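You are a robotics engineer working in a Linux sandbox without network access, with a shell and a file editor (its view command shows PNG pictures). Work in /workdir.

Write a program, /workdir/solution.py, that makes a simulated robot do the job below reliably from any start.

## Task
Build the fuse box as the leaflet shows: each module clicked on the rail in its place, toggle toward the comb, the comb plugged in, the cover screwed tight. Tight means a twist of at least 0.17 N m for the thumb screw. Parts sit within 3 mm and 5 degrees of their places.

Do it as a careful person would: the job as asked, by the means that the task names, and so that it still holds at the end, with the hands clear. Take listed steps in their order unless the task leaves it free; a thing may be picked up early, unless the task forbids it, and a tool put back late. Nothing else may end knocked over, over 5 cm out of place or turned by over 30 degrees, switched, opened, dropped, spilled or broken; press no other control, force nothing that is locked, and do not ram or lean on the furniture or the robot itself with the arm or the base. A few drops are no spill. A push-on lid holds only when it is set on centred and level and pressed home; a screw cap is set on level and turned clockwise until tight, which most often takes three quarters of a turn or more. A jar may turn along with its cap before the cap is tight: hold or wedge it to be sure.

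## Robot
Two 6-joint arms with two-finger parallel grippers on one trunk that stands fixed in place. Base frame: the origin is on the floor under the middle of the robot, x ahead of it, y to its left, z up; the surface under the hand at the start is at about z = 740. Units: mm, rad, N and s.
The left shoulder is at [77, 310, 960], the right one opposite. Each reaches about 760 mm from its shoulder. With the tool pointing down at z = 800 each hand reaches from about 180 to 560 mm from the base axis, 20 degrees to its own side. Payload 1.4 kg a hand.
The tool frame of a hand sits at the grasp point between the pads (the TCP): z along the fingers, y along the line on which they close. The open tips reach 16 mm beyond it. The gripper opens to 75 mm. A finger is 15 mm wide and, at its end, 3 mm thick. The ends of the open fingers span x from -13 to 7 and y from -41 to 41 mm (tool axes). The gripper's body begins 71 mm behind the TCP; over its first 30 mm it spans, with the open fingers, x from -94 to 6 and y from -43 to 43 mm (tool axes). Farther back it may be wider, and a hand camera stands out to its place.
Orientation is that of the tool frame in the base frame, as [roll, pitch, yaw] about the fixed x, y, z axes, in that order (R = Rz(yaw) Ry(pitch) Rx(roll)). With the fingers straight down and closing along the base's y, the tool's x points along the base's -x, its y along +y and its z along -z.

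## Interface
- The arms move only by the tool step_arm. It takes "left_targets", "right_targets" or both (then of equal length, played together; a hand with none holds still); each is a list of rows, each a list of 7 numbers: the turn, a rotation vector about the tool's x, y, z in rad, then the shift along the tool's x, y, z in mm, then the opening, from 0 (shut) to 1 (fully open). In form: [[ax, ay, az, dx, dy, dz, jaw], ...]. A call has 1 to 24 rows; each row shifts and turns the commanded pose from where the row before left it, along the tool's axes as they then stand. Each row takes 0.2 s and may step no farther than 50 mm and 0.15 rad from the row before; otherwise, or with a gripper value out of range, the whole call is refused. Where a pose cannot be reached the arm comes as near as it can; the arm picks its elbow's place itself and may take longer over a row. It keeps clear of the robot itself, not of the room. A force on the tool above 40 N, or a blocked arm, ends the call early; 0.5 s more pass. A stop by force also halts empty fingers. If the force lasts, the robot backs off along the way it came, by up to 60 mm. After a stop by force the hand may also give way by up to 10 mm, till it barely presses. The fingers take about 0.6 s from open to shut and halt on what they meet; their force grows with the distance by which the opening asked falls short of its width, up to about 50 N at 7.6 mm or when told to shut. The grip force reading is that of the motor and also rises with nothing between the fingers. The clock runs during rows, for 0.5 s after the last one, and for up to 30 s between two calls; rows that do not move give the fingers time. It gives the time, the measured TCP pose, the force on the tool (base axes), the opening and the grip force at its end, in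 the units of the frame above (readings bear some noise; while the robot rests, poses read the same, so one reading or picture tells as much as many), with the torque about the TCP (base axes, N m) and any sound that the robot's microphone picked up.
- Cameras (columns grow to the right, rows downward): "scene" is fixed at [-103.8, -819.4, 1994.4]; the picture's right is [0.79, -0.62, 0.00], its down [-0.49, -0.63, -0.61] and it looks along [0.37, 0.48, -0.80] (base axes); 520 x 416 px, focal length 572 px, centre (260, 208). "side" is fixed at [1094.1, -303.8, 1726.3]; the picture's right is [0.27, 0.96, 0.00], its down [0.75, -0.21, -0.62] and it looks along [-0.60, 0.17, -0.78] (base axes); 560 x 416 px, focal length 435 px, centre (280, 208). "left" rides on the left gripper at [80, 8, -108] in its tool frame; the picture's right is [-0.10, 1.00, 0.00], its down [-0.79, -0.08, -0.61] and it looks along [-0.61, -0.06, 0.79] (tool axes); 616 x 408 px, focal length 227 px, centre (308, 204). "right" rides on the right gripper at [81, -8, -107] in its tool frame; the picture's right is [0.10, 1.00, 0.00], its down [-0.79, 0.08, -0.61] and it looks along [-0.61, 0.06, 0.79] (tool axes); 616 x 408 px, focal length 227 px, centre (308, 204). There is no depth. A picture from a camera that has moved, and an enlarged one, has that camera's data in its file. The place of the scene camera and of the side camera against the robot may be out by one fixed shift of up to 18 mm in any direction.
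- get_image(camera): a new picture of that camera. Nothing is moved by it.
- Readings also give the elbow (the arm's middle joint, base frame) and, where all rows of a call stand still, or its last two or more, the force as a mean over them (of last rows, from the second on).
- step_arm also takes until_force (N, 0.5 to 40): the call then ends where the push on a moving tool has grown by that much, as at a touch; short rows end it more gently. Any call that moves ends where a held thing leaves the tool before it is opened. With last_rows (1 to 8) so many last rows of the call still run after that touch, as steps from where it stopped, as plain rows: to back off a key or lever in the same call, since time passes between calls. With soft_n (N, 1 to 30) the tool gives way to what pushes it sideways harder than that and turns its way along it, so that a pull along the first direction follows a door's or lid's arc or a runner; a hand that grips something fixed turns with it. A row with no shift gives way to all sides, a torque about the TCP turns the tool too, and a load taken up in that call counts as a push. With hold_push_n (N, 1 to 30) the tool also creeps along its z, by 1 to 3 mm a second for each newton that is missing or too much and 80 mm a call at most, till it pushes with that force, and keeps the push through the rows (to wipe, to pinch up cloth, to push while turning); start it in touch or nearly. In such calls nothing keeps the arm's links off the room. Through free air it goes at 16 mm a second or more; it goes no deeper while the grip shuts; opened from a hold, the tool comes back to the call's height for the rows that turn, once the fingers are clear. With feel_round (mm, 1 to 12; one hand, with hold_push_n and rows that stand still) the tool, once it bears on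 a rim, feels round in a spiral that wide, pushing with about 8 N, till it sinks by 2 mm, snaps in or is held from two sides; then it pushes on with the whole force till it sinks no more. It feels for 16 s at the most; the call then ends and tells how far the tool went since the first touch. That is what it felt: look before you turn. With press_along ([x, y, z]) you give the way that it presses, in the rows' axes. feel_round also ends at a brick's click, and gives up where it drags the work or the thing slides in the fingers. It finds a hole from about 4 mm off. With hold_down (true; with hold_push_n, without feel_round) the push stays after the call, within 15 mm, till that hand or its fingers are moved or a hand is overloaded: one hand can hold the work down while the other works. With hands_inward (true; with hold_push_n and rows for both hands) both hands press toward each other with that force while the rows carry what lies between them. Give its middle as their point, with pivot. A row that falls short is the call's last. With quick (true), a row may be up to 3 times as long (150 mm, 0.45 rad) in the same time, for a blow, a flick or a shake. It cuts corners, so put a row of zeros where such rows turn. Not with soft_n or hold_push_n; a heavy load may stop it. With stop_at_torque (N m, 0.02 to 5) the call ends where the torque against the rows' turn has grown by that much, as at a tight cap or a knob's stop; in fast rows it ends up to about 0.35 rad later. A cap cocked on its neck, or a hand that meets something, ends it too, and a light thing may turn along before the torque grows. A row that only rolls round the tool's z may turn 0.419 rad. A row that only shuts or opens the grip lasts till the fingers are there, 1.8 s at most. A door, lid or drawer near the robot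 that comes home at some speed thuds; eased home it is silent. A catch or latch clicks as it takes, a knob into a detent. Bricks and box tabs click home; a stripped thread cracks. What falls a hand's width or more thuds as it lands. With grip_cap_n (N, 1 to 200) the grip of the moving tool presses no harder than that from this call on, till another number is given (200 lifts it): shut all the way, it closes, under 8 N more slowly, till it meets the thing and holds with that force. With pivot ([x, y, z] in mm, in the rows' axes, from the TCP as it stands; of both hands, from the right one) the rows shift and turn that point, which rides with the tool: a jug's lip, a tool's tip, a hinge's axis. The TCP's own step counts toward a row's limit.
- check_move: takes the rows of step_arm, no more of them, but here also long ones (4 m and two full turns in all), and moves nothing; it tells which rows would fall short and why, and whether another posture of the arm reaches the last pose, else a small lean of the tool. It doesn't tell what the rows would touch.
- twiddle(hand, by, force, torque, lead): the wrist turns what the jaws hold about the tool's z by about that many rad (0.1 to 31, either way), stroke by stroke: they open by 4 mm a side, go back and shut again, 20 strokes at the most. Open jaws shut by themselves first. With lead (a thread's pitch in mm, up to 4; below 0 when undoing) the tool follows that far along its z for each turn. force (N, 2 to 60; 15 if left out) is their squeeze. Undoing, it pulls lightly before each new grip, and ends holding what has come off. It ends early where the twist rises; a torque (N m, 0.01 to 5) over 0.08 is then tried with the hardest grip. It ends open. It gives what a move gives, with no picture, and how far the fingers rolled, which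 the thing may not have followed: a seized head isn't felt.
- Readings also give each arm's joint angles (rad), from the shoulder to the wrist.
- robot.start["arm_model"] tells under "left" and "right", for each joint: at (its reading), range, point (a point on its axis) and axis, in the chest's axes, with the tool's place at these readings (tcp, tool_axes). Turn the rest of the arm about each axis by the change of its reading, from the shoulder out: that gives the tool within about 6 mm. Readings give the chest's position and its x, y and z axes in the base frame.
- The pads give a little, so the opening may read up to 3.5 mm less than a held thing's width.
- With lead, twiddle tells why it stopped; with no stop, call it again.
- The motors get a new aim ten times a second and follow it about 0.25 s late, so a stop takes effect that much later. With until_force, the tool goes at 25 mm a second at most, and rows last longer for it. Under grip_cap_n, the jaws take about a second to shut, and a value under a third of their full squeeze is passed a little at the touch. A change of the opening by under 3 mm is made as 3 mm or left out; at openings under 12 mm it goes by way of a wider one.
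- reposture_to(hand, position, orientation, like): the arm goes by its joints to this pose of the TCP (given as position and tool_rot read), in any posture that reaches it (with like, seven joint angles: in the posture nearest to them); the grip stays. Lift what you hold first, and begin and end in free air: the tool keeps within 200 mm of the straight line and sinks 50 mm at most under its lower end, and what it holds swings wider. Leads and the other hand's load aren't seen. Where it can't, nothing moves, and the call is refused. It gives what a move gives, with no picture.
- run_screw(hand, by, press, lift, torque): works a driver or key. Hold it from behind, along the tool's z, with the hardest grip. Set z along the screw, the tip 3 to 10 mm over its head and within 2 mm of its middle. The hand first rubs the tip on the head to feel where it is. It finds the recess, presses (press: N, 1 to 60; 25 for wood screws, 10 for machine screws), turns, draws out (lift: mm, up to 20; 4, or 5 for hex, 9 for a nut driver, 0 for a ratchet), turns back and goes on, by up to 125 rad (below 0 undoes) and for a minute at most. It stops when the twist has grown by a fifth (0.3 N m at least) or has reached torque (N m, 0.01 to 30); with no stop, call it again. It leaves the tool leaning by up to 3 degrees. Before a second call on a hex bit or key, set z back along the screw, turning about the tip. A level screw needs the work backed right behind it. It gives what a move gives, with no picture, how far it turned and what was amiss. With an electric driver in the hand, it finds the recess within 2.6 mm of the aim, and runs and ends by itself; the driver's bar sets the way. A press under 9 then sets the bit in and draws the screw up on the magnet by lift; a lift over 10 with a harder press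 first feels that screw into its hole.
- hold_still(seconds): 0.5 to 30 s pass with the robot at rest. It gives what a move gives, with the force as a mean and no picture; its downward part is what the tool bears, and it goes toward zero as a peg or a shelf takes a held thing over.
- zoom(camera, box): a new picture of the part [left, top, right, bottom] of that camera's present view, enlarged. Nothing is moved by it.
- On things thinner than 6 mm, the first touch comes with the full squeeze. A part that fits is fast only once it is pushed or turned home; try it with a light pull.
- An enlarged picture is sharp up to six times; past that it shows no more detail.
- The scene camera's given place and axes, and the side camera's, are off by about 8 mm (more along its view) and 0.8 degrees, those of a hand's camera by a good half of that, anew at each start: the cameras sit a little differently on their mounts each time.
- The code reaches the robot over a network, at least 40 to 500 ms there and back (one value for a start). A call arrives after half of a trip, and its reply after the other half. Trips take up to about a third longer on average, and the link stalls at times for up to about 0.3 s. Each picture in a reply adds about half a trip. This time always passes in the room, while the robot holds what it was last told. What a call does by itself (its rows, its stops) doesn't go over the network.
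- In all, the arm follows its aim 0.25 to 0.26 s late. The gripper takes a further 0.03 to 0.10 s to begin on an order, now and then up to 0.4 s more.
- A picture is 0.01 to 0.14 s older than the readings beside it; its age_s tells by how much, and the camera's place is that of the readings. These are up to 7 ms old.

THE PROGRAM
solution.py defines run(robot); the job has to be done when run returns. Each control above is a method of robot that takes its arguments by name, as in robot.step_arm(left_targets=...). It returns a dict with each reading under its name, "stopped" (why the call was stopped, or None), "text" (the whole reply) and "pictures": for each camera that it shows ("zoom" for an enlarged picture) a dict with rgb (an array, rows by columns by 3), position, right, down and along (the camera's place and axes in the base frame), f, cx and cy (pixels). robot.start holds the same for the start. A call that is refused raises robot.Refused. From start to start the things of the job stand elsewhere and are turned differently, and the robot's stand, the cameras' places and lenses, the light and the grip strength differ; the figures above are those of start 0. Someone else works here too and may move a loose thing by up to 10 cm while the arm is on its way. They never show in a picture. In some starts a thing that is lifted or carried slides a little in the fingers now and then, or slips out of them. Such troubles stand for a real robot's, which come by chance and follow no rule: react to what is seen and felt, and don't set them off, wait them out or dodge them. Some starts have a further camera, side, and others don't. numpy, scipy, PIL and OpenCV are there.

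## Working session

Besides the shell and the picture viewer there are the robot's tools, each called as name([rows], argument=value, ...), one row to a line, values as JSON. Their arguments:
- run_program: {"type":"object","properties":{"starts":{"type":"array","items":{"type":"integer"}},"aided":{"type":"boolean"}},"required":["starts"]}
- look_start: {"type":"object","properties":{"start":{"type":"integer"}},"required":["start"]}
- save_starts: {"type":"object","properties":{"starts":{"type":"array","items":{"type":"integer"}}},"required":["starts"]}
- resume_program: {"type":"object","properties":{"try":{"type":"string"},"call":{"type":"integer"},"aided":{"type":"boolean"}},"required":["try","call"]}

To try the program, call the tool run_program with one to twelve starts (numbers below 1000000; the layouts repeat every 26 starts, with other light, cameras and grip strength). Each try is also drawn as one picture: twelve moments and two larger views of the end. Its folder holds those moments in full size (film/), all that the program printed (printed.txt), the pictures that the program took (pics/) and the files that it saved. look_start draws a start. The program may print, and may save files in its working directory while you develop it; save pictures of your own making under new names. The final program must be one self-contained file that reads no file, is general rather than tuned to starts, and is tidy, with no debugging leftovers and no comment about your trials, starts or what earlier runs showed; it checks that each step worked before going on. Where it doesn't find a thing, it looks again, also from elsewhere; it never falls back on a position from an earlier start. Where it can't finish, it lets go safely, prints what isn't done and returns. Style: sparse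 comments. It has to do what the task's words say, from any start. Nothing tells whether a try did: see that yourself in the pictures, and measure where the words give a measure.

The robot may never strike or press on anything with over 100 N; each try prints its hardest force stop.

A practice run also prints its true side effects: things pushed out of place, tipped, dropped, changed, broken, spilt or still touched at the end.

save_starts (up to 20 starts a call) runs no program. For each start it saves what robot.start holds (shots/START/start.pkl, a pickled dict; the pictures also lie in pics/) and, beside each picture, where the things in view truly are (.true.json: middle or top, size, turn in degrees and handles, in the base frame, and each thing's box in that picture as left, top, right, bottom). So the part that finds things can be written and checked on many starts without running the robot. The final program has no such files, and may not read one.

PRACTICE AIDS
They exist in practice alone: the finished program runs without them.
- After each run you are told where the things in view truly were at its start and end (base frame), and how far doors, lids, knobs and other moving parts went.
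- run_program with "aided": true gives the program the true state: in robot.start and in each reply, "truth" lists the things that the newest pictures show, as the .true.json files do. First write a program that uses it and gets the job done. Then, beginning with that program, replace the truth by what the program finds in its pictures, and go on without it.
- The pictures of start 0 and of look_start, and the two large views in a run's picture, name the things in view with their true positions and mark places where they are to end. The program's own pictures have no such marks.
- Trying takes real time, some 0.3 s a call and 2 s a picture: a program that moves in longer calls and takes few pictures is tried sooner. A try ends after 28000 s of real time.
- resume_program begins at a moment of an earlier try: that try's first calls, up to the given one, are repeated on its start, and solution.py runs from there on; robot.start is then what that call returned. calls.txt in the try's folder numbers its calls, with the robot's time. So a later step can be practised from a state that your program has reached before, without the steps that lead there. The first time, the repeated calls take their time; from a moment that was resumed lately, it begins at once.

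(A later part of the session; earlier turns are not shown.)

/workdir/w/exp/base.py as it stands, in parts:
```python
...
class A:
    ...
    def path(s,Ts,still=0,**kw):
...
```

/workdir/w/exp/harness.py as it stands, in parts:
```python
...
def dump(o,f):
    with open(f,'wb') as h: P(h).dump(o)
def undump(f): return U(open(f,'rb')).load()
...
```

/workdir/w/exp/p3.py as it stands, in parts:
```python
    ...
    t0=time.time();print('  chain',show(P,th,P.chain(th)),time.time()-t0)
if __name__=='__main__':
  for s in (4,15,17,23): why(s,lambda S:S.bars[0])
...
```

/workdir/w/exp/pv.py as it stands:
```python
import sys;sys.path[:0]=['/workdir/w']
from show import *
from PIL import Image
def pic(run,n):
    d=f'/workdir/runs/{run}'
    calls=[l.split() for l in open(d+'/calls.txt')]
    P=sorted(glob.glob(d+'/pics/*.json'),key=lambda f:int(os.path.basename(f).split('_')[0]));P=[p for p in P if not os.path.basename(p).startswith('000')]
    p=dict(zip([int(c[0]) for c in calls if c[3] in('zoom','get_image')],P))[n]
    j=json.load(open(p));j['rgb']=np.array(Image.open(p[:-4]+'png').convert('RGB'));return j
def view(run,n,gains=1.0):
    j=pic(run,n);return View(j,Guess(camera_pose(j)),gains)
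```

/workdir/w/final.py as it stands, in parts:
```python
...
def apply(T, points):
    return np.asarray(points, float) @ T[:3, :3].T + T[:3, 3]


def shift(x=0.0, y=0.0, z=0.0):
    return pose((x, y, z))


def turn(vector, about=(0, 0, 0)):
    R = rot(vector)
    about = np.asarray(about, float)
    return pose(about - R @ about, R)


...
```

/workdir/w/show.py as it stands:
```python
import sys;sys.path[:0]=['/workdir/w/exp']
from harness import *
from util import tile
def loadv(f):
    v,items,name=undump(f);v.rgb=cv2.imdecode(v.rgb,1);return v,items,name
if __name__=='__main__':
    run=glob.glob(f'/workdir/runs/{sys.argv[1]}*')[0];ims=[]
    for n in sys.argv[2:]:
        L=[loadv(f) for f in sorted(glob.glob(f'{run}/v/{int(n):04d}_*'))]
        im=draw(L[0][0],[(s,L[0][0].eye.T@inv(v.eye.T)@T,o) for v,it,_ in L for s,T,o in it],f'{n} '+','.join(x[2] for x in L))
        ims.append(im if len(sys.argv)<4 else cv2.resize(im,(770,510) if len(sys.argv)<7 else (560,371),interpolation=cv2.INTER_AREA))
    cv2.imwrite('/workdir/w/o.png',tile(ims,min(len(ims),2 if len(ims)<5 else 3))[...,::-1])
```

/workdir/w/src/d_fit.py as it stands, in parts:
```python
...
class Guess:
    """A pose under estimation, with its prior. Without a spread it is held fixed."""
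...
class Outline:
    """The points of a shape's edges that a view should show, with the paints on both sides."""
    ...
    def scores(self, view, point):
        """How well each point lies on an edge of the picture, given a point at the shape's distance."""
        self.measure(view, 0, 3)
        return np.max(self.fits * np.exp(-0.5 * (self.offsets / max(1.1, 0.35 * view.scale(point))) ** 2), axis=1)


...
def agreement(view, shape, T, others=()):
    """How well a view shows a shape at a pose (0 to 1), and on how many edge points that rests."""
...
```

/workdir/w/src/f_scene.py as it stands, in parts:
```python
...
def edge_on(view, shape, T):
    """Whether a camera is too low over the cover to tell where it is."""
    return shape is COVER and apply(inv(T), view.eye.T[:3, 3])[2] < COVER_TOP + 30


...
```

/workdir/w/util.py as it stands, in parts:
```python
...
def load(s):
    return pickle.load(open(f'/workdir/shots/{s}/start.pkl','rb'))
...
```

```bash
cd /workdir; python3 w/show.py 052_start64 810 812 823 826 831 850 ; grep -n "comb" runs/052_start64/log.txt | head -20 | cut -c1-200; cat w/src/h_job.py
```

```text
33:[86] detect comb 0.28 (array([736.3,  18.4, 749. ]), array([0. , 0.5, 0.9]))
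387:[750] chain comb None
388:[752] track comb 0.1 [-12.3  -1.    0. ] z 732.0
389:[759] detect comb 0.23 (array([ 575.3, -303. ,  762.7]), array([-0., -0.,  1.]))
390:[766] detect comb 0.37 (array([ 755.4, -122.6,  749. ]), array([0. , 0.6, 0.8]))
391:[774] detect comb 0.32 (array([ 755.4, -122.6,  749. ]), array([0. , 0.6, 0.8]))
392:[774] detect comb 0.42 (array([ 755.4, -122.6,  749. ]), array([0. , 0.6, 0.8]))
393:[774] chain comb None
394:[774] chain comb None
395:[774] chain comb None
396:[774] TROUBLE Trying again: found no way to handle the comb.
399:[783] chain comb None
400:[785] track comb 0.32 [-8.2  3.2  7.4] z 741.7
401:[785] chain comb None
402:[785] chain comb None
403:[785] TROUBLE Trying again: found no way to handle the comb.
406:[791] chain comb None
407:[793] track comb 0.21 [ 6.8  8.1 -0.7] z 738.9
408:[800] detect comb 0.0 False
409:[807] detect comb 0.4 (array([ 571.2, -303.8,  763.8]), array([-0.,  0.,  1.]))
from g_plan import *

# ---------------------------------------------------------------- moving parts about

class Handler:
    """Finds parts, and picks them up, sets them down and passes them from hand to hand."""

    GRIP, NARROW = 48.0, 4.0
    SCANS = ((-25, 270, 1000, 0, 45), (-5, 310, 1090, 20, 45), (30, 410, 1030, 15, 45), (-5, 380, 1040, 15, -45))
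    MORE_SCANS = ((35, 300, 1030, 0, -30), (-45, 330, 1040, 10, -40), (-30, 450, 1020, 25, 0), (10, 470, 1020, 25, 0), (0, 220, 1030, 0, 0))

    def __init__(self, robot):
        self.scene = Scene(robot)
        self.planner = Planner(self.scene)
        self.arms = self.scene.arms

    def other(self, arm):
        return self.arms[arm is self.arms[0]]

    def holder(self, thing):
        return next((arm for arm in self.arms if arm.part is thing), None)

    def check_hold(self, arm):
        """A part that slips may be gone, or may still hang on by a thinner piece."""
        if arm.part and arm.width < max(arm.held_width - 2.5, 0.4 * arm.held_width):
            thing = arm.part
            thing.lose(arm.T @ arm.grasp)
            arm.grasp, arm.pinch, arm.held_width = shift(*-17 * arm.T[2, :3]) @ arm.grasp, None, arm.width
            if arm.width < 1.5:
                arm.part = None
            raise Trouble(f"the {thing.name} slipped in the fingers")

    def travel(self, arm, T, jaw=None, exact=False):
        arm.jaw = arm.jaw if jaw is None else jaw
        path = self.planner.route(arm, arm.kin.reach(T, arm.offset))
        if path is None:
            raise Trouble("found no free way")
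        stop = arm.follow(path)
        self.check_hold(arm)
        if stop:
            raise Trouble("the arm was stopped on its way")
        if exact:
            arm.resync(arm.aim)

    def slide(self, arm, T, mm=12.0):
        stop = arm.slide(T, mm)
        self.check_hold(arm)
        if stop:
            raise Trouble("the arm was stopped")

    def creep(self, arm, T, mm=5.0):
        """A straight move close to things, in legs too short for the hand to press hard on one."""
        start = arm.T
        legs = math.ceil(gap(start, T)[0] / 17 + 1e-6)
        for k in range(1, legs + 1):
            leg, way = blend(start, T, k / legs), unit(T[:3, 3] - start[:3, 3])
            for _ in range(2):
                self.slide(arm, leg, mm)
                behind = (arm.nearest(leg)[:3, 3] - arm.T[:3, 3]) @ way
                if not 9 < behind < 14:
                    break
            if behind > 9:
                print("blocked", behind, arm.force)
                arm.slide(shift(*-12 * way) @ arm.T, mm)
                raise Trouble("something was in the way")

    def park(self, arm):
        T = pointing((240, arm.sign * 480, 1020), arm.sign * 45, 5, 0)
        if gap(arm.T, T)[0] > 40:
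            self.travel(arm, T)

    @staticmethod
    def vantage(arm, point, roll, distance, tilt=0):
        """A tool pose from which the hand camera looks at a point."""
        for tilt in range(tilt, 60, 2):
            T = pointing((0, 0, 0), heading(point - arm.kin.points[0]) / DEG, tilt, roll * arm.sign)
            T[:3, 3] = point - T[:3, :3] @ (unit((-0.35, 0, 1)) * distance + arm.mount[:3, 3])
            if arm.kin.inverse(T, arm.offset)[1] > 0.1:
                return T
        return pointing(arm.kin.points[0] + 260 * unit((point - arm.kin.points[0]) * [1, 1, 0]) + 110 * Z,
                        heading(point - arm.kin.points[0]) / DEG, 0, roll * arm.sign)

    def scans(self, places, arms=None):
        views = []
        for arm in arms or self.arms:
            self.park(self.other(arm))
            for facing, r, z, tilt, roll in places:
                p = arm.kin.points[0] * [1, 1, 0] + rot(Z * facing * arm.sign * DEG) @ (r, 0, z)
                self.travel(arm, pointing(p, facing * arm.sign, tilt, roll * arm.sign), self.NARROW)
                views.append(arm.scan())
        return views

    def survey(self):
        scene = self.scene
        for arm in self.arms:
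            arm.resync(arm.motors)
            arm.find_mount()
        views, close = self.scans(self.SCANS), []
        scene.detect_box(views)
        if scene.box.T is None:
            views += self.scans(self.MORE_SCANS)
            scene.detect_box(views)
        if scene.box.T is None:
            raise Trouble("the box was not found")
        for arm in self.arms[::-1]:
            self.park(self.other(arm))
            for roll, distance, tilt in ((-60, 280, 15), (0, 460, 20), (55, 280, 22)):
                self.travel(arm, self.vantage(arm, scene.box.middle, roll, distance, tilt))
                close.append(arm.look(apply(scene.box.T, BOX.corners), 45))
        scene.calibrate(close + views)
        scene.balance(close + views)
        scene.detect_all(views)
        if any(thing.T is None for thing in scene.parts):
            views += self.scans(self.MORE_SCANS)
            scene.calibrate(views)
            scene.detect_all(views)

    def free_arm(self, point):
        arm = self.arms[int(point[1] < 0)]
        return self.other(arm) if arm.part else arm

    def missing(self):
        return [t for t in self.scene.parts if self.scene.place_of(t) is None]

    def find(self, thing):
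        """Looks for a part around where it last was, and then everywhere. Also checks on its neighbours."""
        scene, views, thing.hunches = self.scene, [], []
        if thing.T is not None:
            thing.lose(thing.T)
        if thing.last is not None:
            near = np.append(thing.last[:2], scene.ground(thing.last[None]) + 15)
            arm = self.free_arm(near)
            self.park(self.other(arm))
            for roll, distance in ((0, 340), (65, 330), (-65, 330)):
                self.travel(arm, self.vantage(arm, near, roll, distance), self.NARROW)
                views.append(arm.scan())
                scene.recheck(views[-1], near)
                thing.T = None
                if scene.detect(views, thing) > 0.38 and not self.missing():
                    return
            for lost in [thing] + [t for t in self.missing() if t is not thing and t.last is not None]:
                if lost is thing or scene.detect(views, lost) < 0.38:
                    scene.rummage(views, lost)
        for places in (self.SCANS, self.MORE_SCANS):
            if thing.T is None:
                views += self.scans(places)
                if scene.detect(views, thing) < 0.3 and thing.last is not None:
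                    scene.rummage(views, thing)
        if thing.T is None and not thing.hunches:
            raise Trouble(f"the {thing.name} was not found")
        if thing.T is None:
            thing.T, thing.clarity = max(thing.hunches, key=lambda f: f[0])[1], FAINT

    def view_of(self, arm, thing, border=12.0):
        return arm.look(apply(self.scene.place_of(thing), thing.shape.corners), border, 1.6 if thing.shape is SCREW else 4)

    def has_room(self, arm, thing, G, width):
        grounded = copy.copy(thing)
        self.scene.put_on_ground(grounded)
        obstacles = self.planner.obstacles(arm, [thing], alone=True)
        return np.isfinite(self.planner.fits(arm, grounded.T @ G, width, obstacles, arm.jaw - width, tight=0.2))

    def pick(self, thing, step):
        """Picks a part up. Returns False, with the part untouched, where it does not lie as the step assumed."""
        scene, arm, table = self.scene, step.arm, self.planner.grasps(thing)
        planned, G, width = thing.T, inv(thing.T) @ step.tool, table.width[step.pinch]
        self.park(self.other(arm))
        obstacles = self.planner.obstacles(arm)
        before = max((shift(z=up) @ step.tool @ shift(z=up - 75) for up in (0, 15, 30)),
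                     key=lambda T: clearance(self.planner.limbs(arm, arm.kin.reach(T, arm.offset)), obstacles, 10))
        self.travel(arm, before, self.planner.opening(step.tool, width, 16, (thing.shape, thing.T)), True)
        for border, mm, back in ((35, 25, 30), (12, 5, 26)):
            view = self.view_of(arm, thing, border)
            if border > 12:
                scene.track_around(view, thing)
            if not scene.track(view, thing, mm):
                self.slide(arm, shift(z=40) @ arm.T @ shift(z=-20))
                if thing.clarity == FAINT:
                    thing.missed.append(planned)
                self.find(thing)
                if min(gap(thing.T @ S, planned)[0] for S in thing.spins) < 12:  # it is there, but glare hides it from this side
                    thing.blind.append(step.tool)
                    thing.clarity = max(FAINT, thing.clarity - 0.05)
                return False
            thing.T = min((thing.T @ S for S in thing.spins), key=lambda T: gap(T, planned)[1])
            if thing.shape is SCREW:
                thing.T[:3, :3] = swing(planned[:3, 2], thing.T[:3, 2]) @ planned[:3, :3]
            far, angle = gap(thing.T @ G, step.tool)
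            if far > 14 or angle > 12 * DEG or not self.has_room(arm, thing, G, width):
                return False
            if border > 12:
                self.slide(arm, thing.T @ G @ shift(z=-back))
        goal = arm.nearest(thing.T @ G)
        fine = min(1.2, (arm.jaw - width) / 7)
        arm.settle(goal @ shift(z=-26), fine, 3, 1.5)
        self.creep(arm, goal @ shift(z=-10), 6)
        arm.settle(goal @ shift(z=-10), fine, 2, 1.5, tries=2)
        self.creep(arm, goal, 4)
        arm.settle(goal, 1.2, 1.2, 1.5, tries=2)
        print("at grasp", pose_error(goal, arm.T) * [1, 1, 1, 57, 57, 57])
        self.close(arm, thing, step.pinch, thing.T)
        self.slide(arm, shift(z=15) @ arm.T, 5)
        self.slide(arm, shift(z=45) @ arm.T)
        self.see_grip(arm)
        return True

    def close(self, arm, thing, pinch, T):
        """Shuts the fingers on a part at a pose, and takes the part to have lined up with them."""
        table, jaw = self.planner.grasps(thing), arm.jaw
        if arm.grip(0, grip_cap_n=self.GRIP):
            arm.grip(0)
        print("closed", thing.name, arm.width, "of", table.width[pinch])
        if not max(0.8, table.width[pinch] - 4.5) < arm.width < table.width[pinch] + 7:
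            arm.grip(jaw if arm.width > 3 else self.NARROW)
            if not self.holder(thing):
                thing.missed.append(T)
                thing.lose(T)
            self.slide(arm, arm.T @ shift(z=-45))
            raise Trouble(f"the fingers missed the {thing.name}")
        thing.missed, thing.blind, thing.clarity = [], [], CLEAR
        M, point = inv(arm.T) @ T, table.point[pinch]
        M = turn(rotvec(swing(M[:3, :3] @ table.G[pinch, :3, 1], Y)), apply(M, point)) @ M
        arm.part, arm.pinch, arm.held_width, arm.grasp = thing, pinch, arm.width, shift(y=-apply(M, point)[1]) @ M

    def see_grip(self, arm):
        """Looks at the held part. Returns False if it proves to be the other way round."""
        thing, view = arm.part, self.view_of(arm, arm.part, 15)
        self.scene.see_held(view)
        if not thing.is_reversed(view, arm.T @ arm.grasp):
            return True
        arm.grasp = arm.grasp @ thing.twin
        table = self.planner.grasps(thing)
        off = np.array([gap(G, inv(arm.grasp)) for G in table.G]) @ (1, 60)
        arm.pinch = int(np.argmin(off + 10 * np.abs(table.width - table.width[arm.pinch])))
        self.scene.see_held(view)
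        return False

    def lower(self, arm, goal, beyond):
        """Goes down to a tool pose and on until something bears the hand."""
        arm.settle(shift(z=7) @ goal, 0.8, 2, 1, tries=3)
        for depth in np.arange(0, beyond + 1, 3.5):
            arm.follow(arm.line(shift(z=-depth) @ goal, 2.5, start=shift(z=min(7, 3.5 - depth) if depth else 7) @ goal), free=False)
            if arm.T[2, 3] - goal[2, 3] > 3.5 - depth:
                break

    def release(self, arm, wider=14.0, back=45.0):
        thing = arm.part
        arm.relax()
        thing.T, arm.part = arm.T @ arm.grasp, None
        arm.grip(min(75, arm.held_width + 0.5 + wider))
        arm.send([arm.aim], still=1)
        self.slide(arm, arm.T @ shift(z=-18), 5)
        if back > 18:
            self.slide(arm, arm.T @ shift(z=18 - back))

    def put_down(self, arm):
        """Gets rid of a part that is held in a way that leads nowhere."""
        thing, tool = arm.part, self.planner.landing(arm)
        if tool is None:
            raise Trouble(f"found no place to put the {thing.name} down")
        print("put down", thing.name, tool[:3, 3], tilt_of(tool))
        if np.linalg.norm((tool - arm.T)[:2, 3]) > 8 or gap(tool, arm.T)[1] > 10 * DEG:
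            self.park(self.other(arm))
            self.travel(arm, shift(z=35) @ tool)
        if arm.T[2, 3] > tool[2, 3] + 14:
            self.slide(arm, shift(z=14) @ tool, 8)
        self.lower(arm, shift(z=5) @ tool, 18)
        self.release(arm)
        thing.lose(thing.T)

    def set_down(self, step):
        arm, thing = step.arm, step.arm.part
        self.park(self.other(arm))
        self.travel(arm, shift(z=35) @ step.end @ inv(arm.grasp), exact=True)
        if not self.see_grip(arm):
            return False
        goal = step.end @ inv(arm.grasp)
        self.creep(arm, shift(z=9) @ goal, 8)
        self.lower(arm, goal, 18)
        print("set down", thing.name, pose_error(goal, arm.T) * [1, 1, 1, 57, 57, 57])
        self.release(arm)
        if not self.scene.track(self.view_of(arm, thing, 30), thing, 10):
            self.find(thing)
        return True

    def hand_over(self, step, after):
        scene, giver, taker, thing = self.scene, step.arm, after.arm, step.arm.part
        table = self.planner.grasps(thing)
        self.park(taker)
        self.travel(giver, step.end @ inv(giver.grasp))
        if not self.see_grip(giver):
            return
        T, G = giver.T @ giver.grasp, table.G[after.pinch]
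        near = [(thing.shape, T), (fingers(giver.width), giver.T), (HAND, giver.T)]
        jaw = max(np.minimum(75, table.width[after.pinch] + np.array([14, 20, 26])),
                  key=lambda jaw: clearance([(fingers(jaw), T @ G @ shift(z=-back)) for back in (0, 15)], near, 14))
        self.travel(taker, T @ G @ shift(z=-65), float(jaw), True)
        for mm, back in ((14, 28), (4, 24)):
            shown = [np.vstack([apply(part, thing.shape.corners), apply(hand, fingers(taker.width).corners[:32])])
                     for part, hand in ((T, taker.T), (giver.T @ giver.grasp, giver.T @ giver.grasp @ inv(T) @ taker.T))]
            score, T = scene.see_offered(taker.look(shown[0], mm + 10), giver.look(shown[1], mm + 10), T, mm)
            if score < 0.25:
                self.slide(taker, taker.T @ shift(z=-40))
                raise Trouble(f"the {thing.name} was not seen in the other hand")
            self.slide(taker, T @ G @ shift(z=-back), 8)
        taker.settle(T @ G @ shift(z=-24), 1, 1, 1.2)
        self.creep(taker, T @ G, 4)
        taker.settle(T @ G, 0.8, 0.8, 1.2, tries=3)
        self.close(taker, thing, after.pinch, T)
        self.release(giver, 8)
        self.check_hold(taker)
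        self.see_grip(taker)
        self.park(giver)

    def unblock(self, thing):
        """Moves away a part that leaves no room to take hold of another. Returns whether there was one."""
        planner = self.planner
        blockers = [t for t in self.scene.parts if t is not thing and t.T is not None and not (t.seated or t.fast)]
        far = {t: clearance([(t.shape, t.T)], [(thing.shape, thing.T)], 280) for t in blockers}
        blockers = sorted((t for t in blockers if far[t] < 280), key=far.get)
        steps = planner.chain(thing, without=blockers)
        if steps is None:
            return False
        for spared in blockers[::-1]:
            fewer = [t for t in blockers if t is not spared]
            blockers, steps = (fewer, other) if (other := planner.chain(thing, without=fewer)) else (blockers, steps)
        arm, tool = steps[0].arm, steps[0].tool
        hand = [body for back in (0, 75) for body in planner.limbs(arm, arm.kin.reach(tool @ shift(z=-back), arm.offset))]
        zone = [(shape, T, 0) for shape, T in hand + [(Shape([block(110, 110, (-60, 200), "any")]), pose(thing.middle))]]
        for blocker in blockers:
            if planner.chain(blocker, zone):
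                print("unblock", blocker.name, [t.name for t in blockers])
                self.bring(blocker, zone)
                return True
        return False

    def rake(self, thing):
        """Draws a part that no grasp reaches toward the hands. Returns whether there was a way to try."""
        plan, planned = self.planner.raking(thing), thing.middle
        if plan is None:
            return False
        arm, tool, stroke = plan
        self.park(self.other(arm))
        self.travel(arm, shift(z=35) @ tool @ shift(z=-25), self.NARROW, True)
        if self.scene.track(self.view_of(arm, thing, 35), thing, 20) and np.linalg.norm(thing.middle - planned) < 14:
            tool = shift(*thing.middle - planned) @ tool
            self.slide(arm, shift(z=16) @ tool, 8)
            self.lower(arm, tool, 7)
            print("rake", pose_error(tool, arm.T) * [1, 1, 1, 57, 57, 57], stroke, tilt_of(tool))
            arm.follow(arm.line(shift(*stroke - 6 * Z) @ tool, 6, shift(z=-6) @ tool), free=False)
            print("raked", pose_error(tool, arm.T) * [1, 1, 1, 57, 57, 57])
            self.slide(arm, shift(z=45) @ arm.T, 8)
        self.find(thing)
        return True

    def swap(self, thing):
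        """Exchanges a part for a loose one of the same kind, if there is one."""
        for twin in self.scene.parts:
            if twin is not thing and twin.shape is thing.shape and twin.T is not None and not (twin.seated or twin.fast):
                for name in ("T", "shunned", "missed", "blind", "clarity"):
                    vars(thing)[name], vars(twin)[name] = getattr(twin, name), getattr(thing, name)
                return True
        return False

    def look_closely(self, thing):
        arm = self.free_arm(thing.middle)
        self.park(self.other(arm))
        self.travel(arm, self.vantage(arm, thing.middle, 0, 200 + thing.shape.radius), 30)
        view = self.view_of(arm, thing, 60)
        self.scene.track_around(view, thing)
        if not self.scene.track(view, thing, 20):
            self.find(thing)

    def bring(self, thing, keep_clear=None):
        """Gets a part into a grip in which it can be fitted, or sets it down out of the way. Returns the last step."""
        remedies, picks = [self.look_closely] + [self.swap] * (keep_clear is None), []
        for _ in range(14):
            if thing.T is None and not self.holder(thing):
                self.find(thing)
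            steps = self.planner.chain(thing, keep_clear, thing.shunned + picks)
            print("chain", thing.name, steps and [f"{s.arm.name} {self.planner.grasps(thing).width[s.pinch]} {s.kind}" for s in steps])
            if steps is None and self.holder(thing):
                self.put_down(self.holder(thing))
                continue
            if steps is None:
                if remedies:
                    remedies.pop(0)(thing)
                elif not self.unblock(thing):
                    if self.planner.bold and not self.rake(thing):
                        raise Trouble(f"found no way to handle the {thing.name}")
                    self.planner.bold = True
                continue
            step = steps[0]
            if not self.holder(thing):
                thing.shunned.append((step.arm, step.pinch))
                if self.pick(thing, step):
                    self.planner.bold = False
                    picks += [(step.arm, step.pinch)] * (step.kind == "fit")
                thing.shunned.pop()
            elif step.kind == "air":
                self.hand_over(step, steps[1])
            elif step.kind == "fit":
                return step
            elif self.set_down(step) and len(steps) == 1:
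                return step
        raise Trouble(f"could not get a good grip on the {thing.name}")


# ---------------------------------------------------------------- bringing the box within reach

class Mover(Handler):
    WALL = np.array([0, -83.5, 35.0])
    station = None

    def corridor(self, station):
        return [(BOX, blend(self.scene.box.T, station, t), 0) for t in np.linspace(0.15, 1, 8)]

    def blockers(self, station):
        return [t for t in self.scene.things[1:] if t.T is not None and not t.seated
                and clearance([(t.shape, t.T)], self.corridor(station)) < (8 if t in self.scene.boards else 12)]

    def choose_station(self):
        """The place for the box within reach of both hands that needs the least cleared away."""
        def cost(station):
            blockers = self.blockers(station)
            return (sum(100 if t in self.scene.boards else 3 if t in self.scene.screws else 2 for t in blockers)
                    + abs(station[1, 3] - 20) / 25 + abs(station[0, 3] - 335) / 15)
        return min((pose((x, y, TABLE), rot(-Z * math.pi / 2)) for x in (335, 350, 365) for y in range(-40, 71, 10)), key=cost)

    def hold_on_box(self, station):
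        """An arm and a grasp on the box's near wall, and the way that it can draw the box."""
        planner, box = self.planner, self.scene.box
        obstacles = planner.obstacles(self.arms[0], [box], alone=True)
        for share in (1.0, 0.75, 0.5, 0.3):
            way, options = [blend(box.T, station, t) for t in np.linspace(0, share, 5)], []
            for arm, tilt, lean, flip in itertools.product(self.arms, range(-45, 46, 5), (0, 5, 10, 15, 20), (1, -1)):
                G = turn(Y * tilt * DEG, self.WALL) @ turn(X * lean * DEG, self.WALL) @ tool_pose(self.WALL + 9 * Z, -Z, Y * flip)
                options.append((planner.strain(arm, np.array(way) @ G, TABLE + 17).max() + abs(tilt) / 30 + lean / 6, arm, G))
            for cost, arm, G in sorted(options, key=lambda o: o[0]):
                if cost < np.inf and all(planner.fits(arm, T @ G, 3, obstacles, 24) < np.inf for T in way[::-1]):
                    return arm, G, way
        raise Trouble("found no way to take hold of the box")

    def drag_box(self, station):
        scene, box = self.scene, self.scene.box
        arm, G, way = self.hold_on_box(station)
        self.park(self.other(arm))
        self.travel(arm, box.T @ G @ shift(z=-70), 27)
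        seen = scene.see_box(arm.look(), 12)
        if seen is None or gap(seen, way[0])[0] > 20:
            return
        self.slide(arm, seen @ G @ shift(z=-25))
        arm.settle(seen @ G @ shift(z=-25), 2, 3, 2)
        self.creep(arm, seen @ G, 6)
        arm.grip(0, grip_cap_n=35)
        print("box wall", arm.width)
        for T in way[1:]:
            if arm.follow(arm.line(T @ G, 15), free=False):
                break
        box.T = levelled(arm.T @ inv(G))
        scene.calibration.forget_box()
        arm.relax()
        arm.grip(27)
        self.slide(arm, arm.T @ shift(z=-40))
        self.slide(arm, shift(z=70) @ arm.T, 20)
        scene.see_box(arm.look(), 25)

    def station_box(self):
        """Draws the box to where the hands can work on it from straight above."""
        scene = self.scene
        if self.station is not None and gap(scene.box.T, self.station)[0] < 40 and gap(scene.box.T, self.station)[1] < 12 * DEG:
            return
        station = self.station = self.choose_station()
        sought = []
        for _ in range(12):
            far, angle = gap(scene.box.T, station)
            print("box at", scene.box.T[:2, 3], heading(scene.box.T[:3, 0]) / DEG, "station", station[:2, 3])
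            if far < 20 and angle < 6 * DEG:
                return
            for lost in self.missing():
                if lost not in sought and lost.T is None:
                    sought.append(lost)
                    with contextlib.suppress(Trouble):
                        self.find(lost)
            blockers = [t for t in self.blockers(station) if t in scene.parts]
            if blockers:
                self.bring(blockers[0], self.corridor(station))
            else:
                self.drag_box(station)
        raise Trouble("the box could not be drawn near")
```

View /workdir/w/o.png

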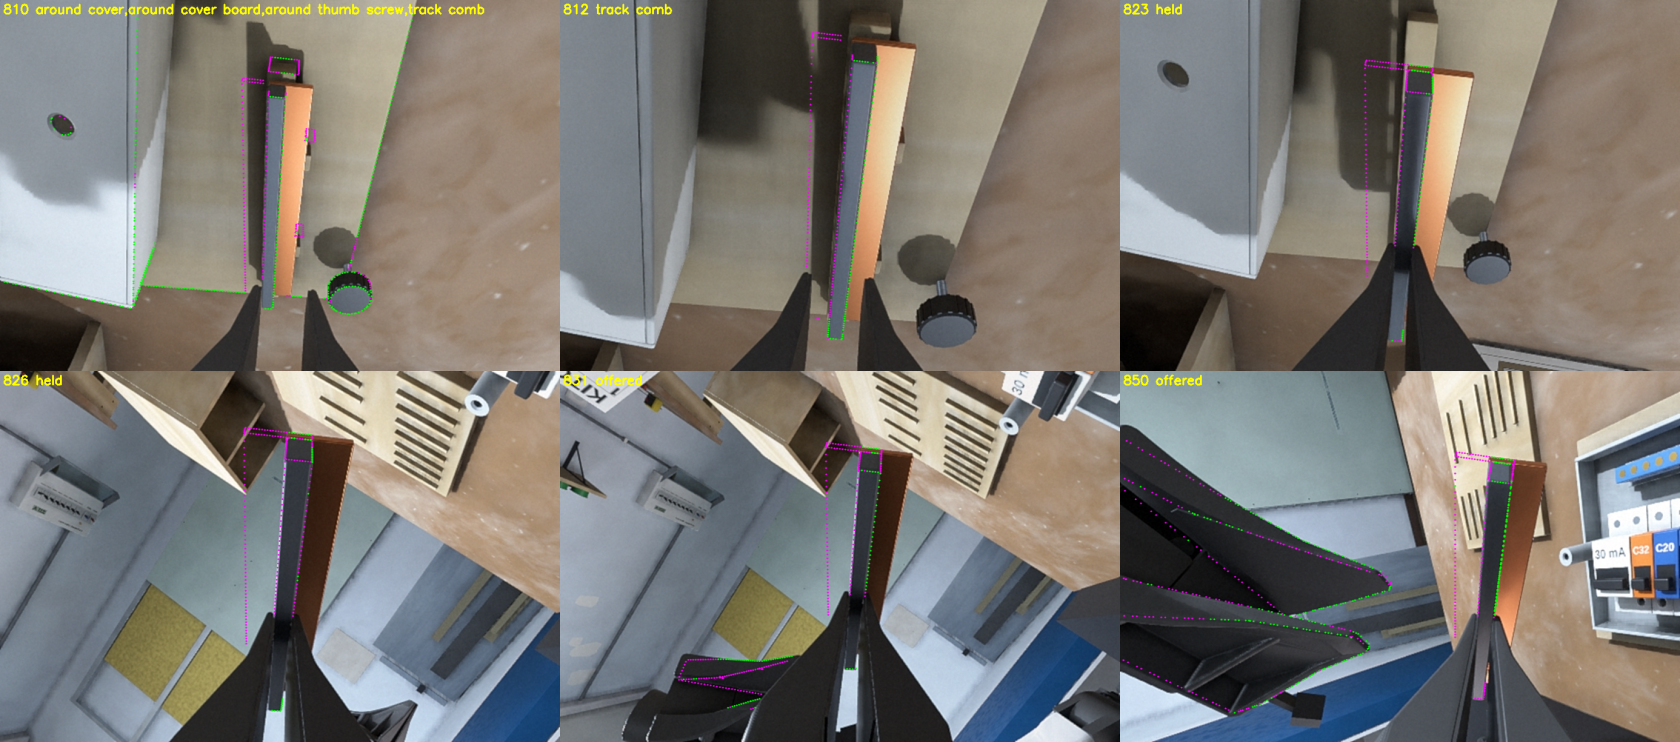

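```bash
cd /workdir; cat w/src/b_shape.py | sed -n 1,60p; cat > w/exp/t64.py <<'E'
import sys;sys.path[:0]=['/workdir/w','/workdir/w/exp']
from pv import *
run='/workdir/runs/052_start64'
job,n=undump(run+'/state785.pkl');S=job.scene
F=turn(Z*math.pi,(0,-10.9,0))
for f in sorted(glob.glob(run+'/v/*comb*'))+sorted(glob.glob(run+'/v/08*held*')):
    v,items,name=loadv(f)
    if not items or items[0][0] is not COMB: print(os.path.basename(f),'-');continue
    s,T,o=items[0]
    out=[]
    for U in (T,T@F):
        g=Guess(U,4,3,COMB.middle);fit([(v,COMB,g,o)],4);out.append(agreement(v,COMB,g.T,o))
    print(os.path.basename(f),apply(T,COMB.middle),[(round(a,2),b) for a,b in out])
E
python3 w/exp/t64.py; python3 w/show.py 052_start64 752 759 766 774 785 807
```

```text
from a_geom import *

# ---------------------------------------------------------------- solid models

# Paint: chroma (red-green, yellow-blue), the share of it left in glare, and the range of brightness.
PAINTS = {
    "white": (-0.08, -0.09, -0.2, 45, 999),
    "black": (-0.07, -0.12, -0.2, 0, 160),
    "steel": (0.0, 0.0, 0.0, 0, 999),
    "wood": (0.10, 0.27, 0.5, 25, 999),
    "blue": (-0.23, -0.52, 0.3, 30, 999),
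    "green": (-0.56, 0.27, 0.3, 30, 999),
    "red": (0.72, 0.36, 0.5, 40, 999),
    "orange": (0.40, 0.53, 0.65, 40, 999),
    "yellow": (0.13, 0.68, 0.5, 40, 999),
    "copper": (0.46, 0.46, 0.6, 25, 999),
    "any": (0.0, 0.0, 0.0, 0, 999),
}
PAINT = {name: k for k, name in enumerate(PAINTS)}
PAINT_TABLE = np.array(list(PAINTS.values()), np.float32)
ANY = PAINT["any"]


def chroma(rgb):
    r, g, b = rgb[..., 0], rgb[..., 1], rgb[..., 2]
    b = np.where((b > 245) & (r < 185), np.maximum(b, 1.45 * g), b)  # an overexposed blue turns cyan
    top = np.maximum(np.maximum(r, g), b)
    return (r - g) / (top + 20), ((r + g) / 2 - b) / (top + 20), top


def likeness(rgb, paint):
    """How well colours agree with paints, from 0 to 1."""
    u, v, top = chroma(rgb)
    pu, pv, least, low, high = np.moveaxis(PAINT_TABLE[paint], -1, 0)
    share = np.clip((u * pu + v * pv) / (pu * pu + pv * pv + 1e-6), least, 1.25)
    off = ((u - share * pu) ** 2 + (v - share * pv) ** 2) / 0.11 ** 2
    off = off + (np.maximum(np.maximum(low - top, top - high), 0) / 30) ** 2
    glare = np.where((top > 245) & (high > 245), 0.5, 0.0)
    return np.where(paint == ANY, 1.0, np.maximum(1 / (1 + off * off), glare))


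class Solid:
    """A convex piece. Flat marks are seen but not bumped into; plain pieces show no edges."""

    def __init__(self, corners, paint, flat=False, plain=False):
        self.corners = np.array(corners, float)
        self.paint, self.flat, self.plain = PAINT[paint], flat, plain
        hull = ConvexHull(self.corners)
        faces = hull.equations
        self.planes = faces[np.sort(np.unique(np.round(faces, 4) + 0.0, axis=0, return_index=True)[1])]
        self.edges = []
        for i, others in enumerate(hull.neighbors):
            for k, j in enumerate(others):
                if i < j and faces[i, :3] @ faces[j, :3] < 0.99999 and not plain:
                    a, b = self.corners[np.delete(hull.simplices[i], k)]
                    self.edges.append((a, b, faces[i, :3], faces[j, :3]))

    def moved(self, T):
        return Solid(apply(T, self.corners), list(PAINTS)[self.paint], self.flat, self.plain)

0752_track_comb.pkl [736.3  18.4 750.3] [(0.18, 448), (0.18, 421)]
0759_find_comb.pkl [ 755.4 -122.6  749. ] [(0.47, 428), (0.27, 372)]
0766_find_comb.pkl [ 755.4 -122.6  749. ] [(0.61, 467), (0.29, 395)]
0774_find_comb.pkl [ 755.4 -122.6  749. ] [(0.08, 117), (0.07, 108)]
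0785_track_comb.pkl [ 745.9 -119.6  751.5] [(0.33, 319), (0.14, 370)]
0793_track_comb.pkl [ 745.9 -119.6  749.8] [(0.32, 311), (0.58, 456)]
0800_find_comb.pkl [ 571.2 -303.8  763.8] [(0.78, 25), (0.74, 33)]
0807_find_comb.pkl [ 571.2 -303.8  763.8] [(0.9, 140), (0.73, 235)]
0810_track_comb.pkl [ 570.4 -309.9  761.8] [(0.14, 180), (0.66, 167)]
0812_track_comb.pkl [ 569.3 -309.2  760.8] [(0.41, 167), (0.54, 171)]
0823_held.pkl [ 562.9 -310.5  811.3] [(0.31, 217), (0.75, 257)]
0826_held.pkl [347.   -0.6 995. ] [(0.19, 220), (0.71, 252)]
0845_held.pkl [348.6  -1.3 992.6] [(0.32, 222), (0.73, 250)]
0874_held.pkl [350.5  -0.8 990.6] [(0.16, 209), (0.63, 256)]
0895_held.pkl [349.1   0.1 992.8] [(0.28, 216), (0.71, 257)]
```

View /workdir/w/o.png

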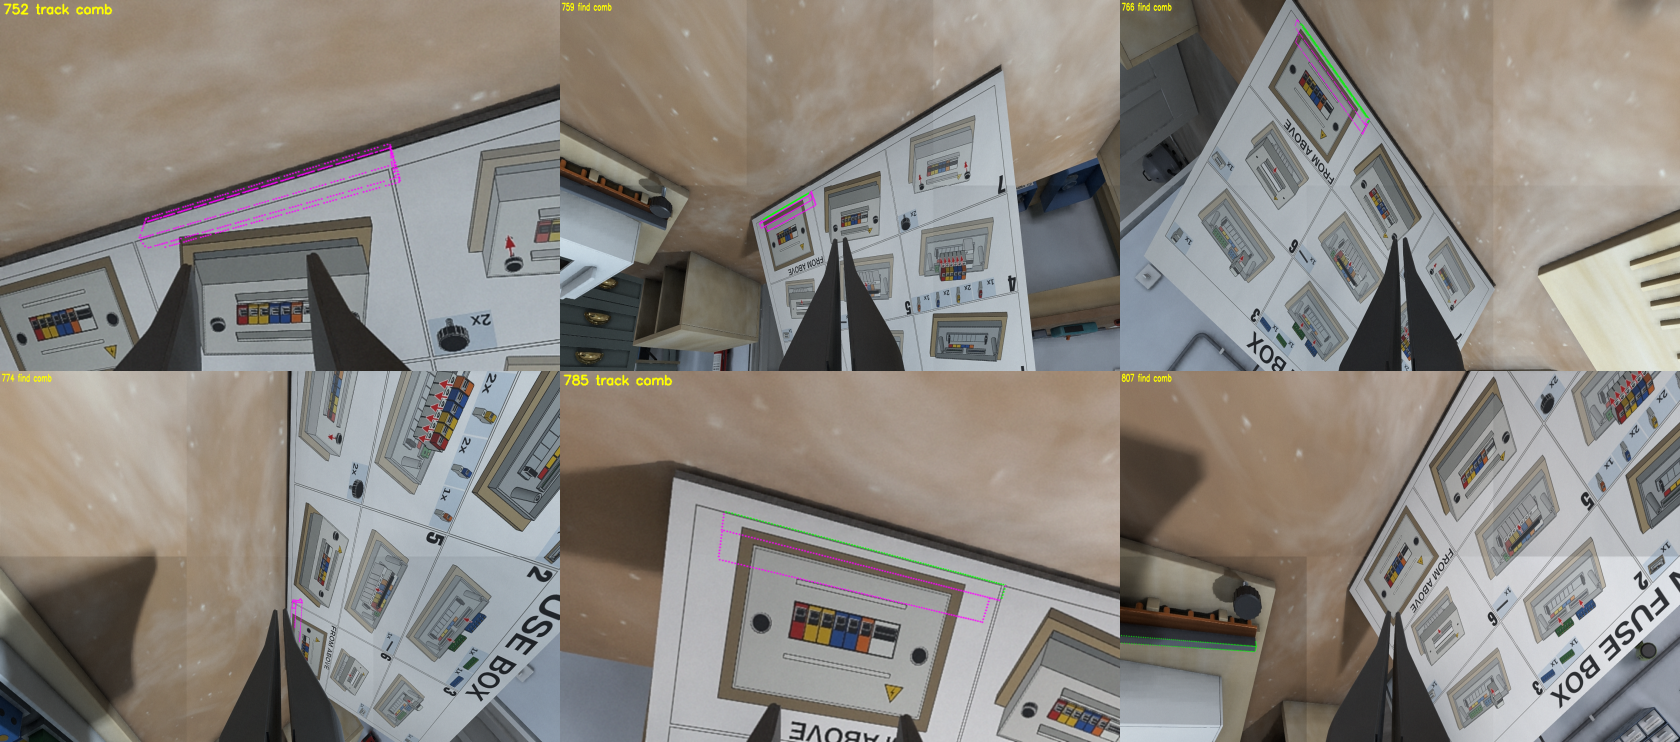

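```bash
cd /workdir; cat > w/exp/idx.py <<'E'
import sys;sys.path[:0]=['/workdir/w','/workdir/w/exp']
from pv import *
out=[]
for run in sorted(glob.glob('/workdir/runs/0[45]*')):
    if not os.path.exists(run+'/log.txt'): continue
    for l in open(run+'/log.txt'):
        w=l.split()
        if len(w)>3 and w[1] in('held','track') and w[2] in('cover','comb'):
            n=int(w[0][1:-1]);f=f'{run}/v/{n:04d}_'+('held' if w[1]=='held' else 'track_'+w[2])+'.pkl'
            if os.path.exists(f): out.append((w[1],w[2],f,l.strip()))
pickle.dump(out,open('/workdir/w/exp/idx.pkl','wb'))
import collections;print(collections.Counter((a,b) for a,b,_,_ in out))
big=[(os.path.basename(os.path.dirname(os.path.dirname(f))),l) for a,b,f,l in out if a=='held' and b=='cover' and np.abs(np.array(l.split('[')[2][:-1].split(),float)[0])>7]
for b in big: print(*b)
E
python3 w/exp/idx.py
```

```text
Counter({('held', 'comb'): 732, ('track', 'comb'): 477, ('track', 'cover'): 194, ('held', 'cover'): 170})
052_start41 [1138] held cover 0.49 0.54 [22.1  1.6  3.4 -1.5 -0.1 -0.4]
```

```bash
cd /workdir; cat > w/exp/idx.py <<'E'
import sys;sys.path[:0]=['/workdir/w','/workdir/w/exp']
from pv import *
out=[]
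for run in sorted(glob.glob('/workdir/runs/0[345]*')):
    if not os.path.exists(run+'/log.txt'): continue
    for l in open(run+'/log.txt'):
        w=l.split()
        if len(w)>3 and w[1] in('held','track') and w[2] in('cover','comb'):
            n=int(w[0][1:-1])
            for m in (n,n-1):
                f=f'{run}/v/{m:04d}_'+('held' if w[1]=='held' else 'track_'+w[2])+'.pkl'
                if os.path.exists(f): out.append((w[1],w[2],f,l.strip()));break
pickle.dump(out,open('/workdir/w/exp/idx.pkl','wb'))
import collections;print(collections.Counter((a,b) for a,b,_,_ in out))
big=[(os.path.basename(os.path.dirname(os.path.dirname(f))),l) for a,b,f,l in out if a=='held' and b=='cover' and l.count('[')>1 and np.abs(np.array(l.split('[')[2][:-1].split(),float)[0])>7]
for b in big: print(*b)
E
python3 w/exp/idx.py; cat w/src/e_arm.py | sed -n '/def view/,$p'
```

```text
Counter({('held', 'comb'): 768, ('held', 'cover'): 717, ('track', 'comb'): 508, ('track', 'cover'): 209})
052_start41 [1138] held cover 0.49 0.54 [22.1  1.6  3.4 -1.5 -0.1 -0.4]
052_start41 [1193] held cover 0.54 0.59 [13.3 -0.2  3.5  0.4 -0.1 -0.1]
052_start41 [1247] held cover 0.28 0.54 [24.9 -0.5 -0.3  0.2  3.8 -0.3]
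052_start41 [1281] held cover 0.23 0.57 [ 8.  -0.4 -6.9  0.4  4.9  0.1]
    def view(self, picture):
        view = View(picture, Guess(self.T @ self.mount), self.gains)
        view.arm, view.joints = self, self.motors + self.slack
        view.riders = [(shape, inv(self.mount), 1.2) for shape in (fingers(self.width), PALM)]
        return view

    def aim_view(self, view):
        """Brings an earlier view up to the present calibration."""
        view.eye.T = self.kin.forward(view.joints + self.offset) @ self.mount

    @property
    def q(self):
        return self.motors + self.offset + self.slack

    @property
    def T(self):
        return self.kin.forward(self.q)

    def send(self, aims, still=0, **options):
        """Plays motor aims, one row or more for each. Returns why the robot stopped them, if it did."""
        rows, ends, at = [], [], self.aim
        before = self.kin.forward(at)
        for aim in list(aims) + [aims[-1] if len(aims) else at] * still:
            aim = self.kin.clamp(aim)
            mm, rad = gap(before, self.kin.forward(aim))
            parts = max(1, math.ceil(max(mm / 45, rad / 0.135)))
            for k in range(1, parts + 1):
                ends.append(at + (aim - at) * k / parts)
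                T = self.kin.forward(ends[-1])
                step = inv(before) @ T
                rows.append([float(v) for v in (*rotvec(step), *step[:3, 3], min(1.0, max(0.0, self.jaw / 75)))])
                before = T
            at = aim
        for k in range(0, len(rows), 24):
            reply = self.robot.step_arm(**{self.name + "_targets": rows[k:k + 24]}, **options)
            self.aim = ends[min(k + 24, len(rows)) - 1]
            self.read(reply)
            if reply["stopped"]:
                print("STOP", self.name, reply["stopped"])
                self.resync(self.motors)
                return reply["stopped"]
        return None

    def aim_for(self, q, way):
        """Motor aims that bring the joints to q, coming the given ways; a joint with no way rests."""
        lead = np.where(way > 0, self.lead[1], np.where(way < 0, self.lead[0], self.lead.mean(axis=0)))
        return q - self.offset + np.where(way == 0, -self.slack, way * self.SLACK) + lead + self.bearing(q)

    def strain(self, q, force):
        """How far the motor aims must lead for the tool to give a force."""
        return self.kin.jacobian(q)[:3].T @ force / self.STIFFNESS / 800

    def bearing(self, q):
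        return self.strain(q, self.part.weight * Z) if self.part else 0.0

    def learn(self, way, before, rate):
        lag, moved = self.aim - self.motors - self.bearing(self.q), (self.motors - before) * way > 0.0015
        for j in np.flatnonzero(way):
            k = int(way[j] > 0)
            change = lag[j] - self.lead[k, j]
            if moved[j] or change * way[j] > 0:
                change = rate * np.clip(change, -0.015, 0.015) if moved[j] else np.clip(change, -0.005, 0.005)
                self.lead[:, j] += change * np.where(np.arange(2) == k, 1.0, 0.3)
        self.lead = np.clip(self.lead, self.LEAD - 0.014, self.LEAD + 0.014)

    def follow(self, path, free=True, **options):
        """Runs through joint angles, one row each."""
        here, way, aims, before = self.q, np.zeros(6), [], self.motors
        for k, q in enumerate(path):
            ahead = path[min(k + 2, len(path) - 1)] - here
            turned = np.where(np.abs(ahead) > 0.002, np.sign(ahead), way)
            if not aims:
                aims.append(self.aim_for(here, turned))
            way, here = turned, q
            aims.append(self.aim_for(q, way))
        stop = self.send(aims, still=1, **options)
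        if free and not stop:
            self.learn(way, before, 0.4)
        return stop

    def trim(self, goal, weights, point):
        """One small step toward a pose, by the joints that do it most surely."""
        T = self.T
        error = pose_error(goal @ shift(*point), T @ shift(*point)) * weights
        J = self.kin.jacobian(self.q)
        J[:3] += np.cross(J[3:].T, T[:3, :3] @ point).T
        J *= weights[:, None]
        doubt = np.sum(J * J, axis=0) * self.SCATTER ** 2
        best, step = error @ error, np.zeros(6)
        for joints in self.CHOICES:
            A = J[:, joints]
            d = np.linalg.solve(A.T @ A + 400 * np.eye(len(joints)), A.T @ error)
            cost = np.sum((error - A @ d) ** 2) + doubt[joints].sum()
            if cost < best:
                best, step = cost, np.zeros(6)
                step[joints] = d
        if not step.any():
            return False
        way, before = np.sign(step), self.motors
        self.send([self.aim_for(self.q, way), self.aim_for(self.q + step, way)], still=1)
        self.learn(way, before, 0.7)
        return True

    def nearest(self, T, point=(0, 0, 0)):
        return self.kin.forward(self.kin.reach(T, self.offset, point))

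    def settle(self, goal, across=0.7, height=1.2, deg=0.8, point=(0, 0, 0), tries=5):
        """Trims the pose until a point on the tool is within the tolerances."""
        weights, point = 1 / np.array([across, across, height] + [deg * DEG] * 3), np.array(point, float)
        goal = self.nearest(goal, point)
        for _ in range(tries):
            if np.abs(pose_error(goal @ shift(*point), self.T @ shift(*point)) * weights).max() < 1:
                return True
            if gap(goal, self.T)[0] > 16 or not self.trim(goal, weights, point):
                break
        return False

    def arc(self, mm):
        """The motion that raises the tool by the shoulder alone."""
        points, axes, _ = self.kin.chain(self.q)
        return turn(axes[1] * mm / self.kin.jacobian(self.q)[2, 1], points[1])

    def dip(self, mm):
        """Lowers the tool on that arc, which the friction of the other joints cannot spoil."""
        step = -mm / self.kin.jacobian(self.q)[2, 1] * np.eye(6)[1]
        return self.send([self.aim_for(self.q + share * step, np.sign(step)) for share in (0, 0.5, 1)], still=1)

    def line(self, goal, mm=25.0, start=None):
        start = self.T if start is None else start
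        far, angle = gap(start, goal)
        n = max(1, math.ceil(max(far / mm, angle / (mm * 0.004))))
        return [self.kin.reach(blend(start, goal, k / n), self.offset) for k in range(1, n + 1)]

    def slide(self, goal, mm=25.0, **options):
        return self.follow(self.line(goal, mm), **options)

    def push(self, force, base):
        """Leans on something with a force (base axes), on top of the given motor aims."""
        return self.send([base + self.strain(self.q, force)], still=2)

    def relax(self):
        self.send([self.aim_for(self.q, np.zeros(6))], still=1)

    def grip(self, width, **options):
        self.jaw = width
        return self.send([self.aim], **options)

    def find_mount(self):
        """Finds where the camera sits from the outline of the fingers at two openings."""
        mount = self.mount
        hand, shots = Guess(np.eye(4), 5, 0.45, mount[:3, 3]), []
        for width in (75, 25):
            self.grip(width)
            view = View(self.picture(np.array([1, 1, 2, 2]) / 3 * np.tile(self.frame, 2)), Guess(mount))
            shots.append((view, fingers(self.width), hand, [(PALM, shift(3, 0, 16), 0)]))
        fit(shots, 14)
        fit(shots, 3)
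        self.mount = inv(hand.T) @ mount
```

```bash
cd /workdir; cat > w/exp/len1.py <<'E'
import sys;sys.path[:0]=['/workdir/w','/workdir/w/exp']
from pv import *
L=pickle.load(open('/workdir/w/exp/idx.pkl','rb'))
XS=np.arange(-60,61,1.0)
def profile(v,T,o):
    out=[]
    for x in XS:
        U=T@shift(x=x);ol=Outline(v,COVER,U,o,most=900)
        if not ol.count: out.append((0,0,0,0));continue
        a,b=COVER.edges[ol.edge,0],COVER.edges[ol.edge,1];d=b-a
        cross=np.abs(d[:,0])<0.8*np.linalg.norm(d,axis=1)
        s=ol.scores(v,apply(U,COVER.middle))
        out.append((s[cross].sum(),cross.sum(),s[cross]@ol.mm[cross],ol.mm[cross].sum()))
    return np.array(out)
if __name__=='__main__':
    part=int(sys.argv[1]);res={}
    C=[e for e in L if e[1]=='cover'];seen={}
    for a,b,f,l in C:
        run=f.split('/')[3];k=seen[run,a]=seen.get((run,a),0)+1
        if hash(0)+sum(map(ord,run))%2!=part: continue
        if a=='held' and k not in(1,2,3,5) and run!='052_start41': continue
        if a=='track' and k>2: continue
        try: v,items,_=loadv(f)
        except Exception as e: continue
        s,T,o=items[0]
        if edge_on(v,COVER,T): continue
        res[f]=(a,l,profile(v,T,o))
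    pickle.dump(res,open(f'/workdir/w/exp/len1_{part}.pkl','wb'))
E
(timeout 560 python3 w/exp/len1.py 0 & timeout 560 python3 w/exp/len1.py 1; wait); ls -la w/exp/len1_*
```

```text
-rw-r--r-- 1 agent agent  662742 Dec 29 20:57 w/exp/len1_0.pkl
-rw-r--r-- 1 agent agent 1044230 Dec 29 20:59 w/exp/len1_1.pkl
```

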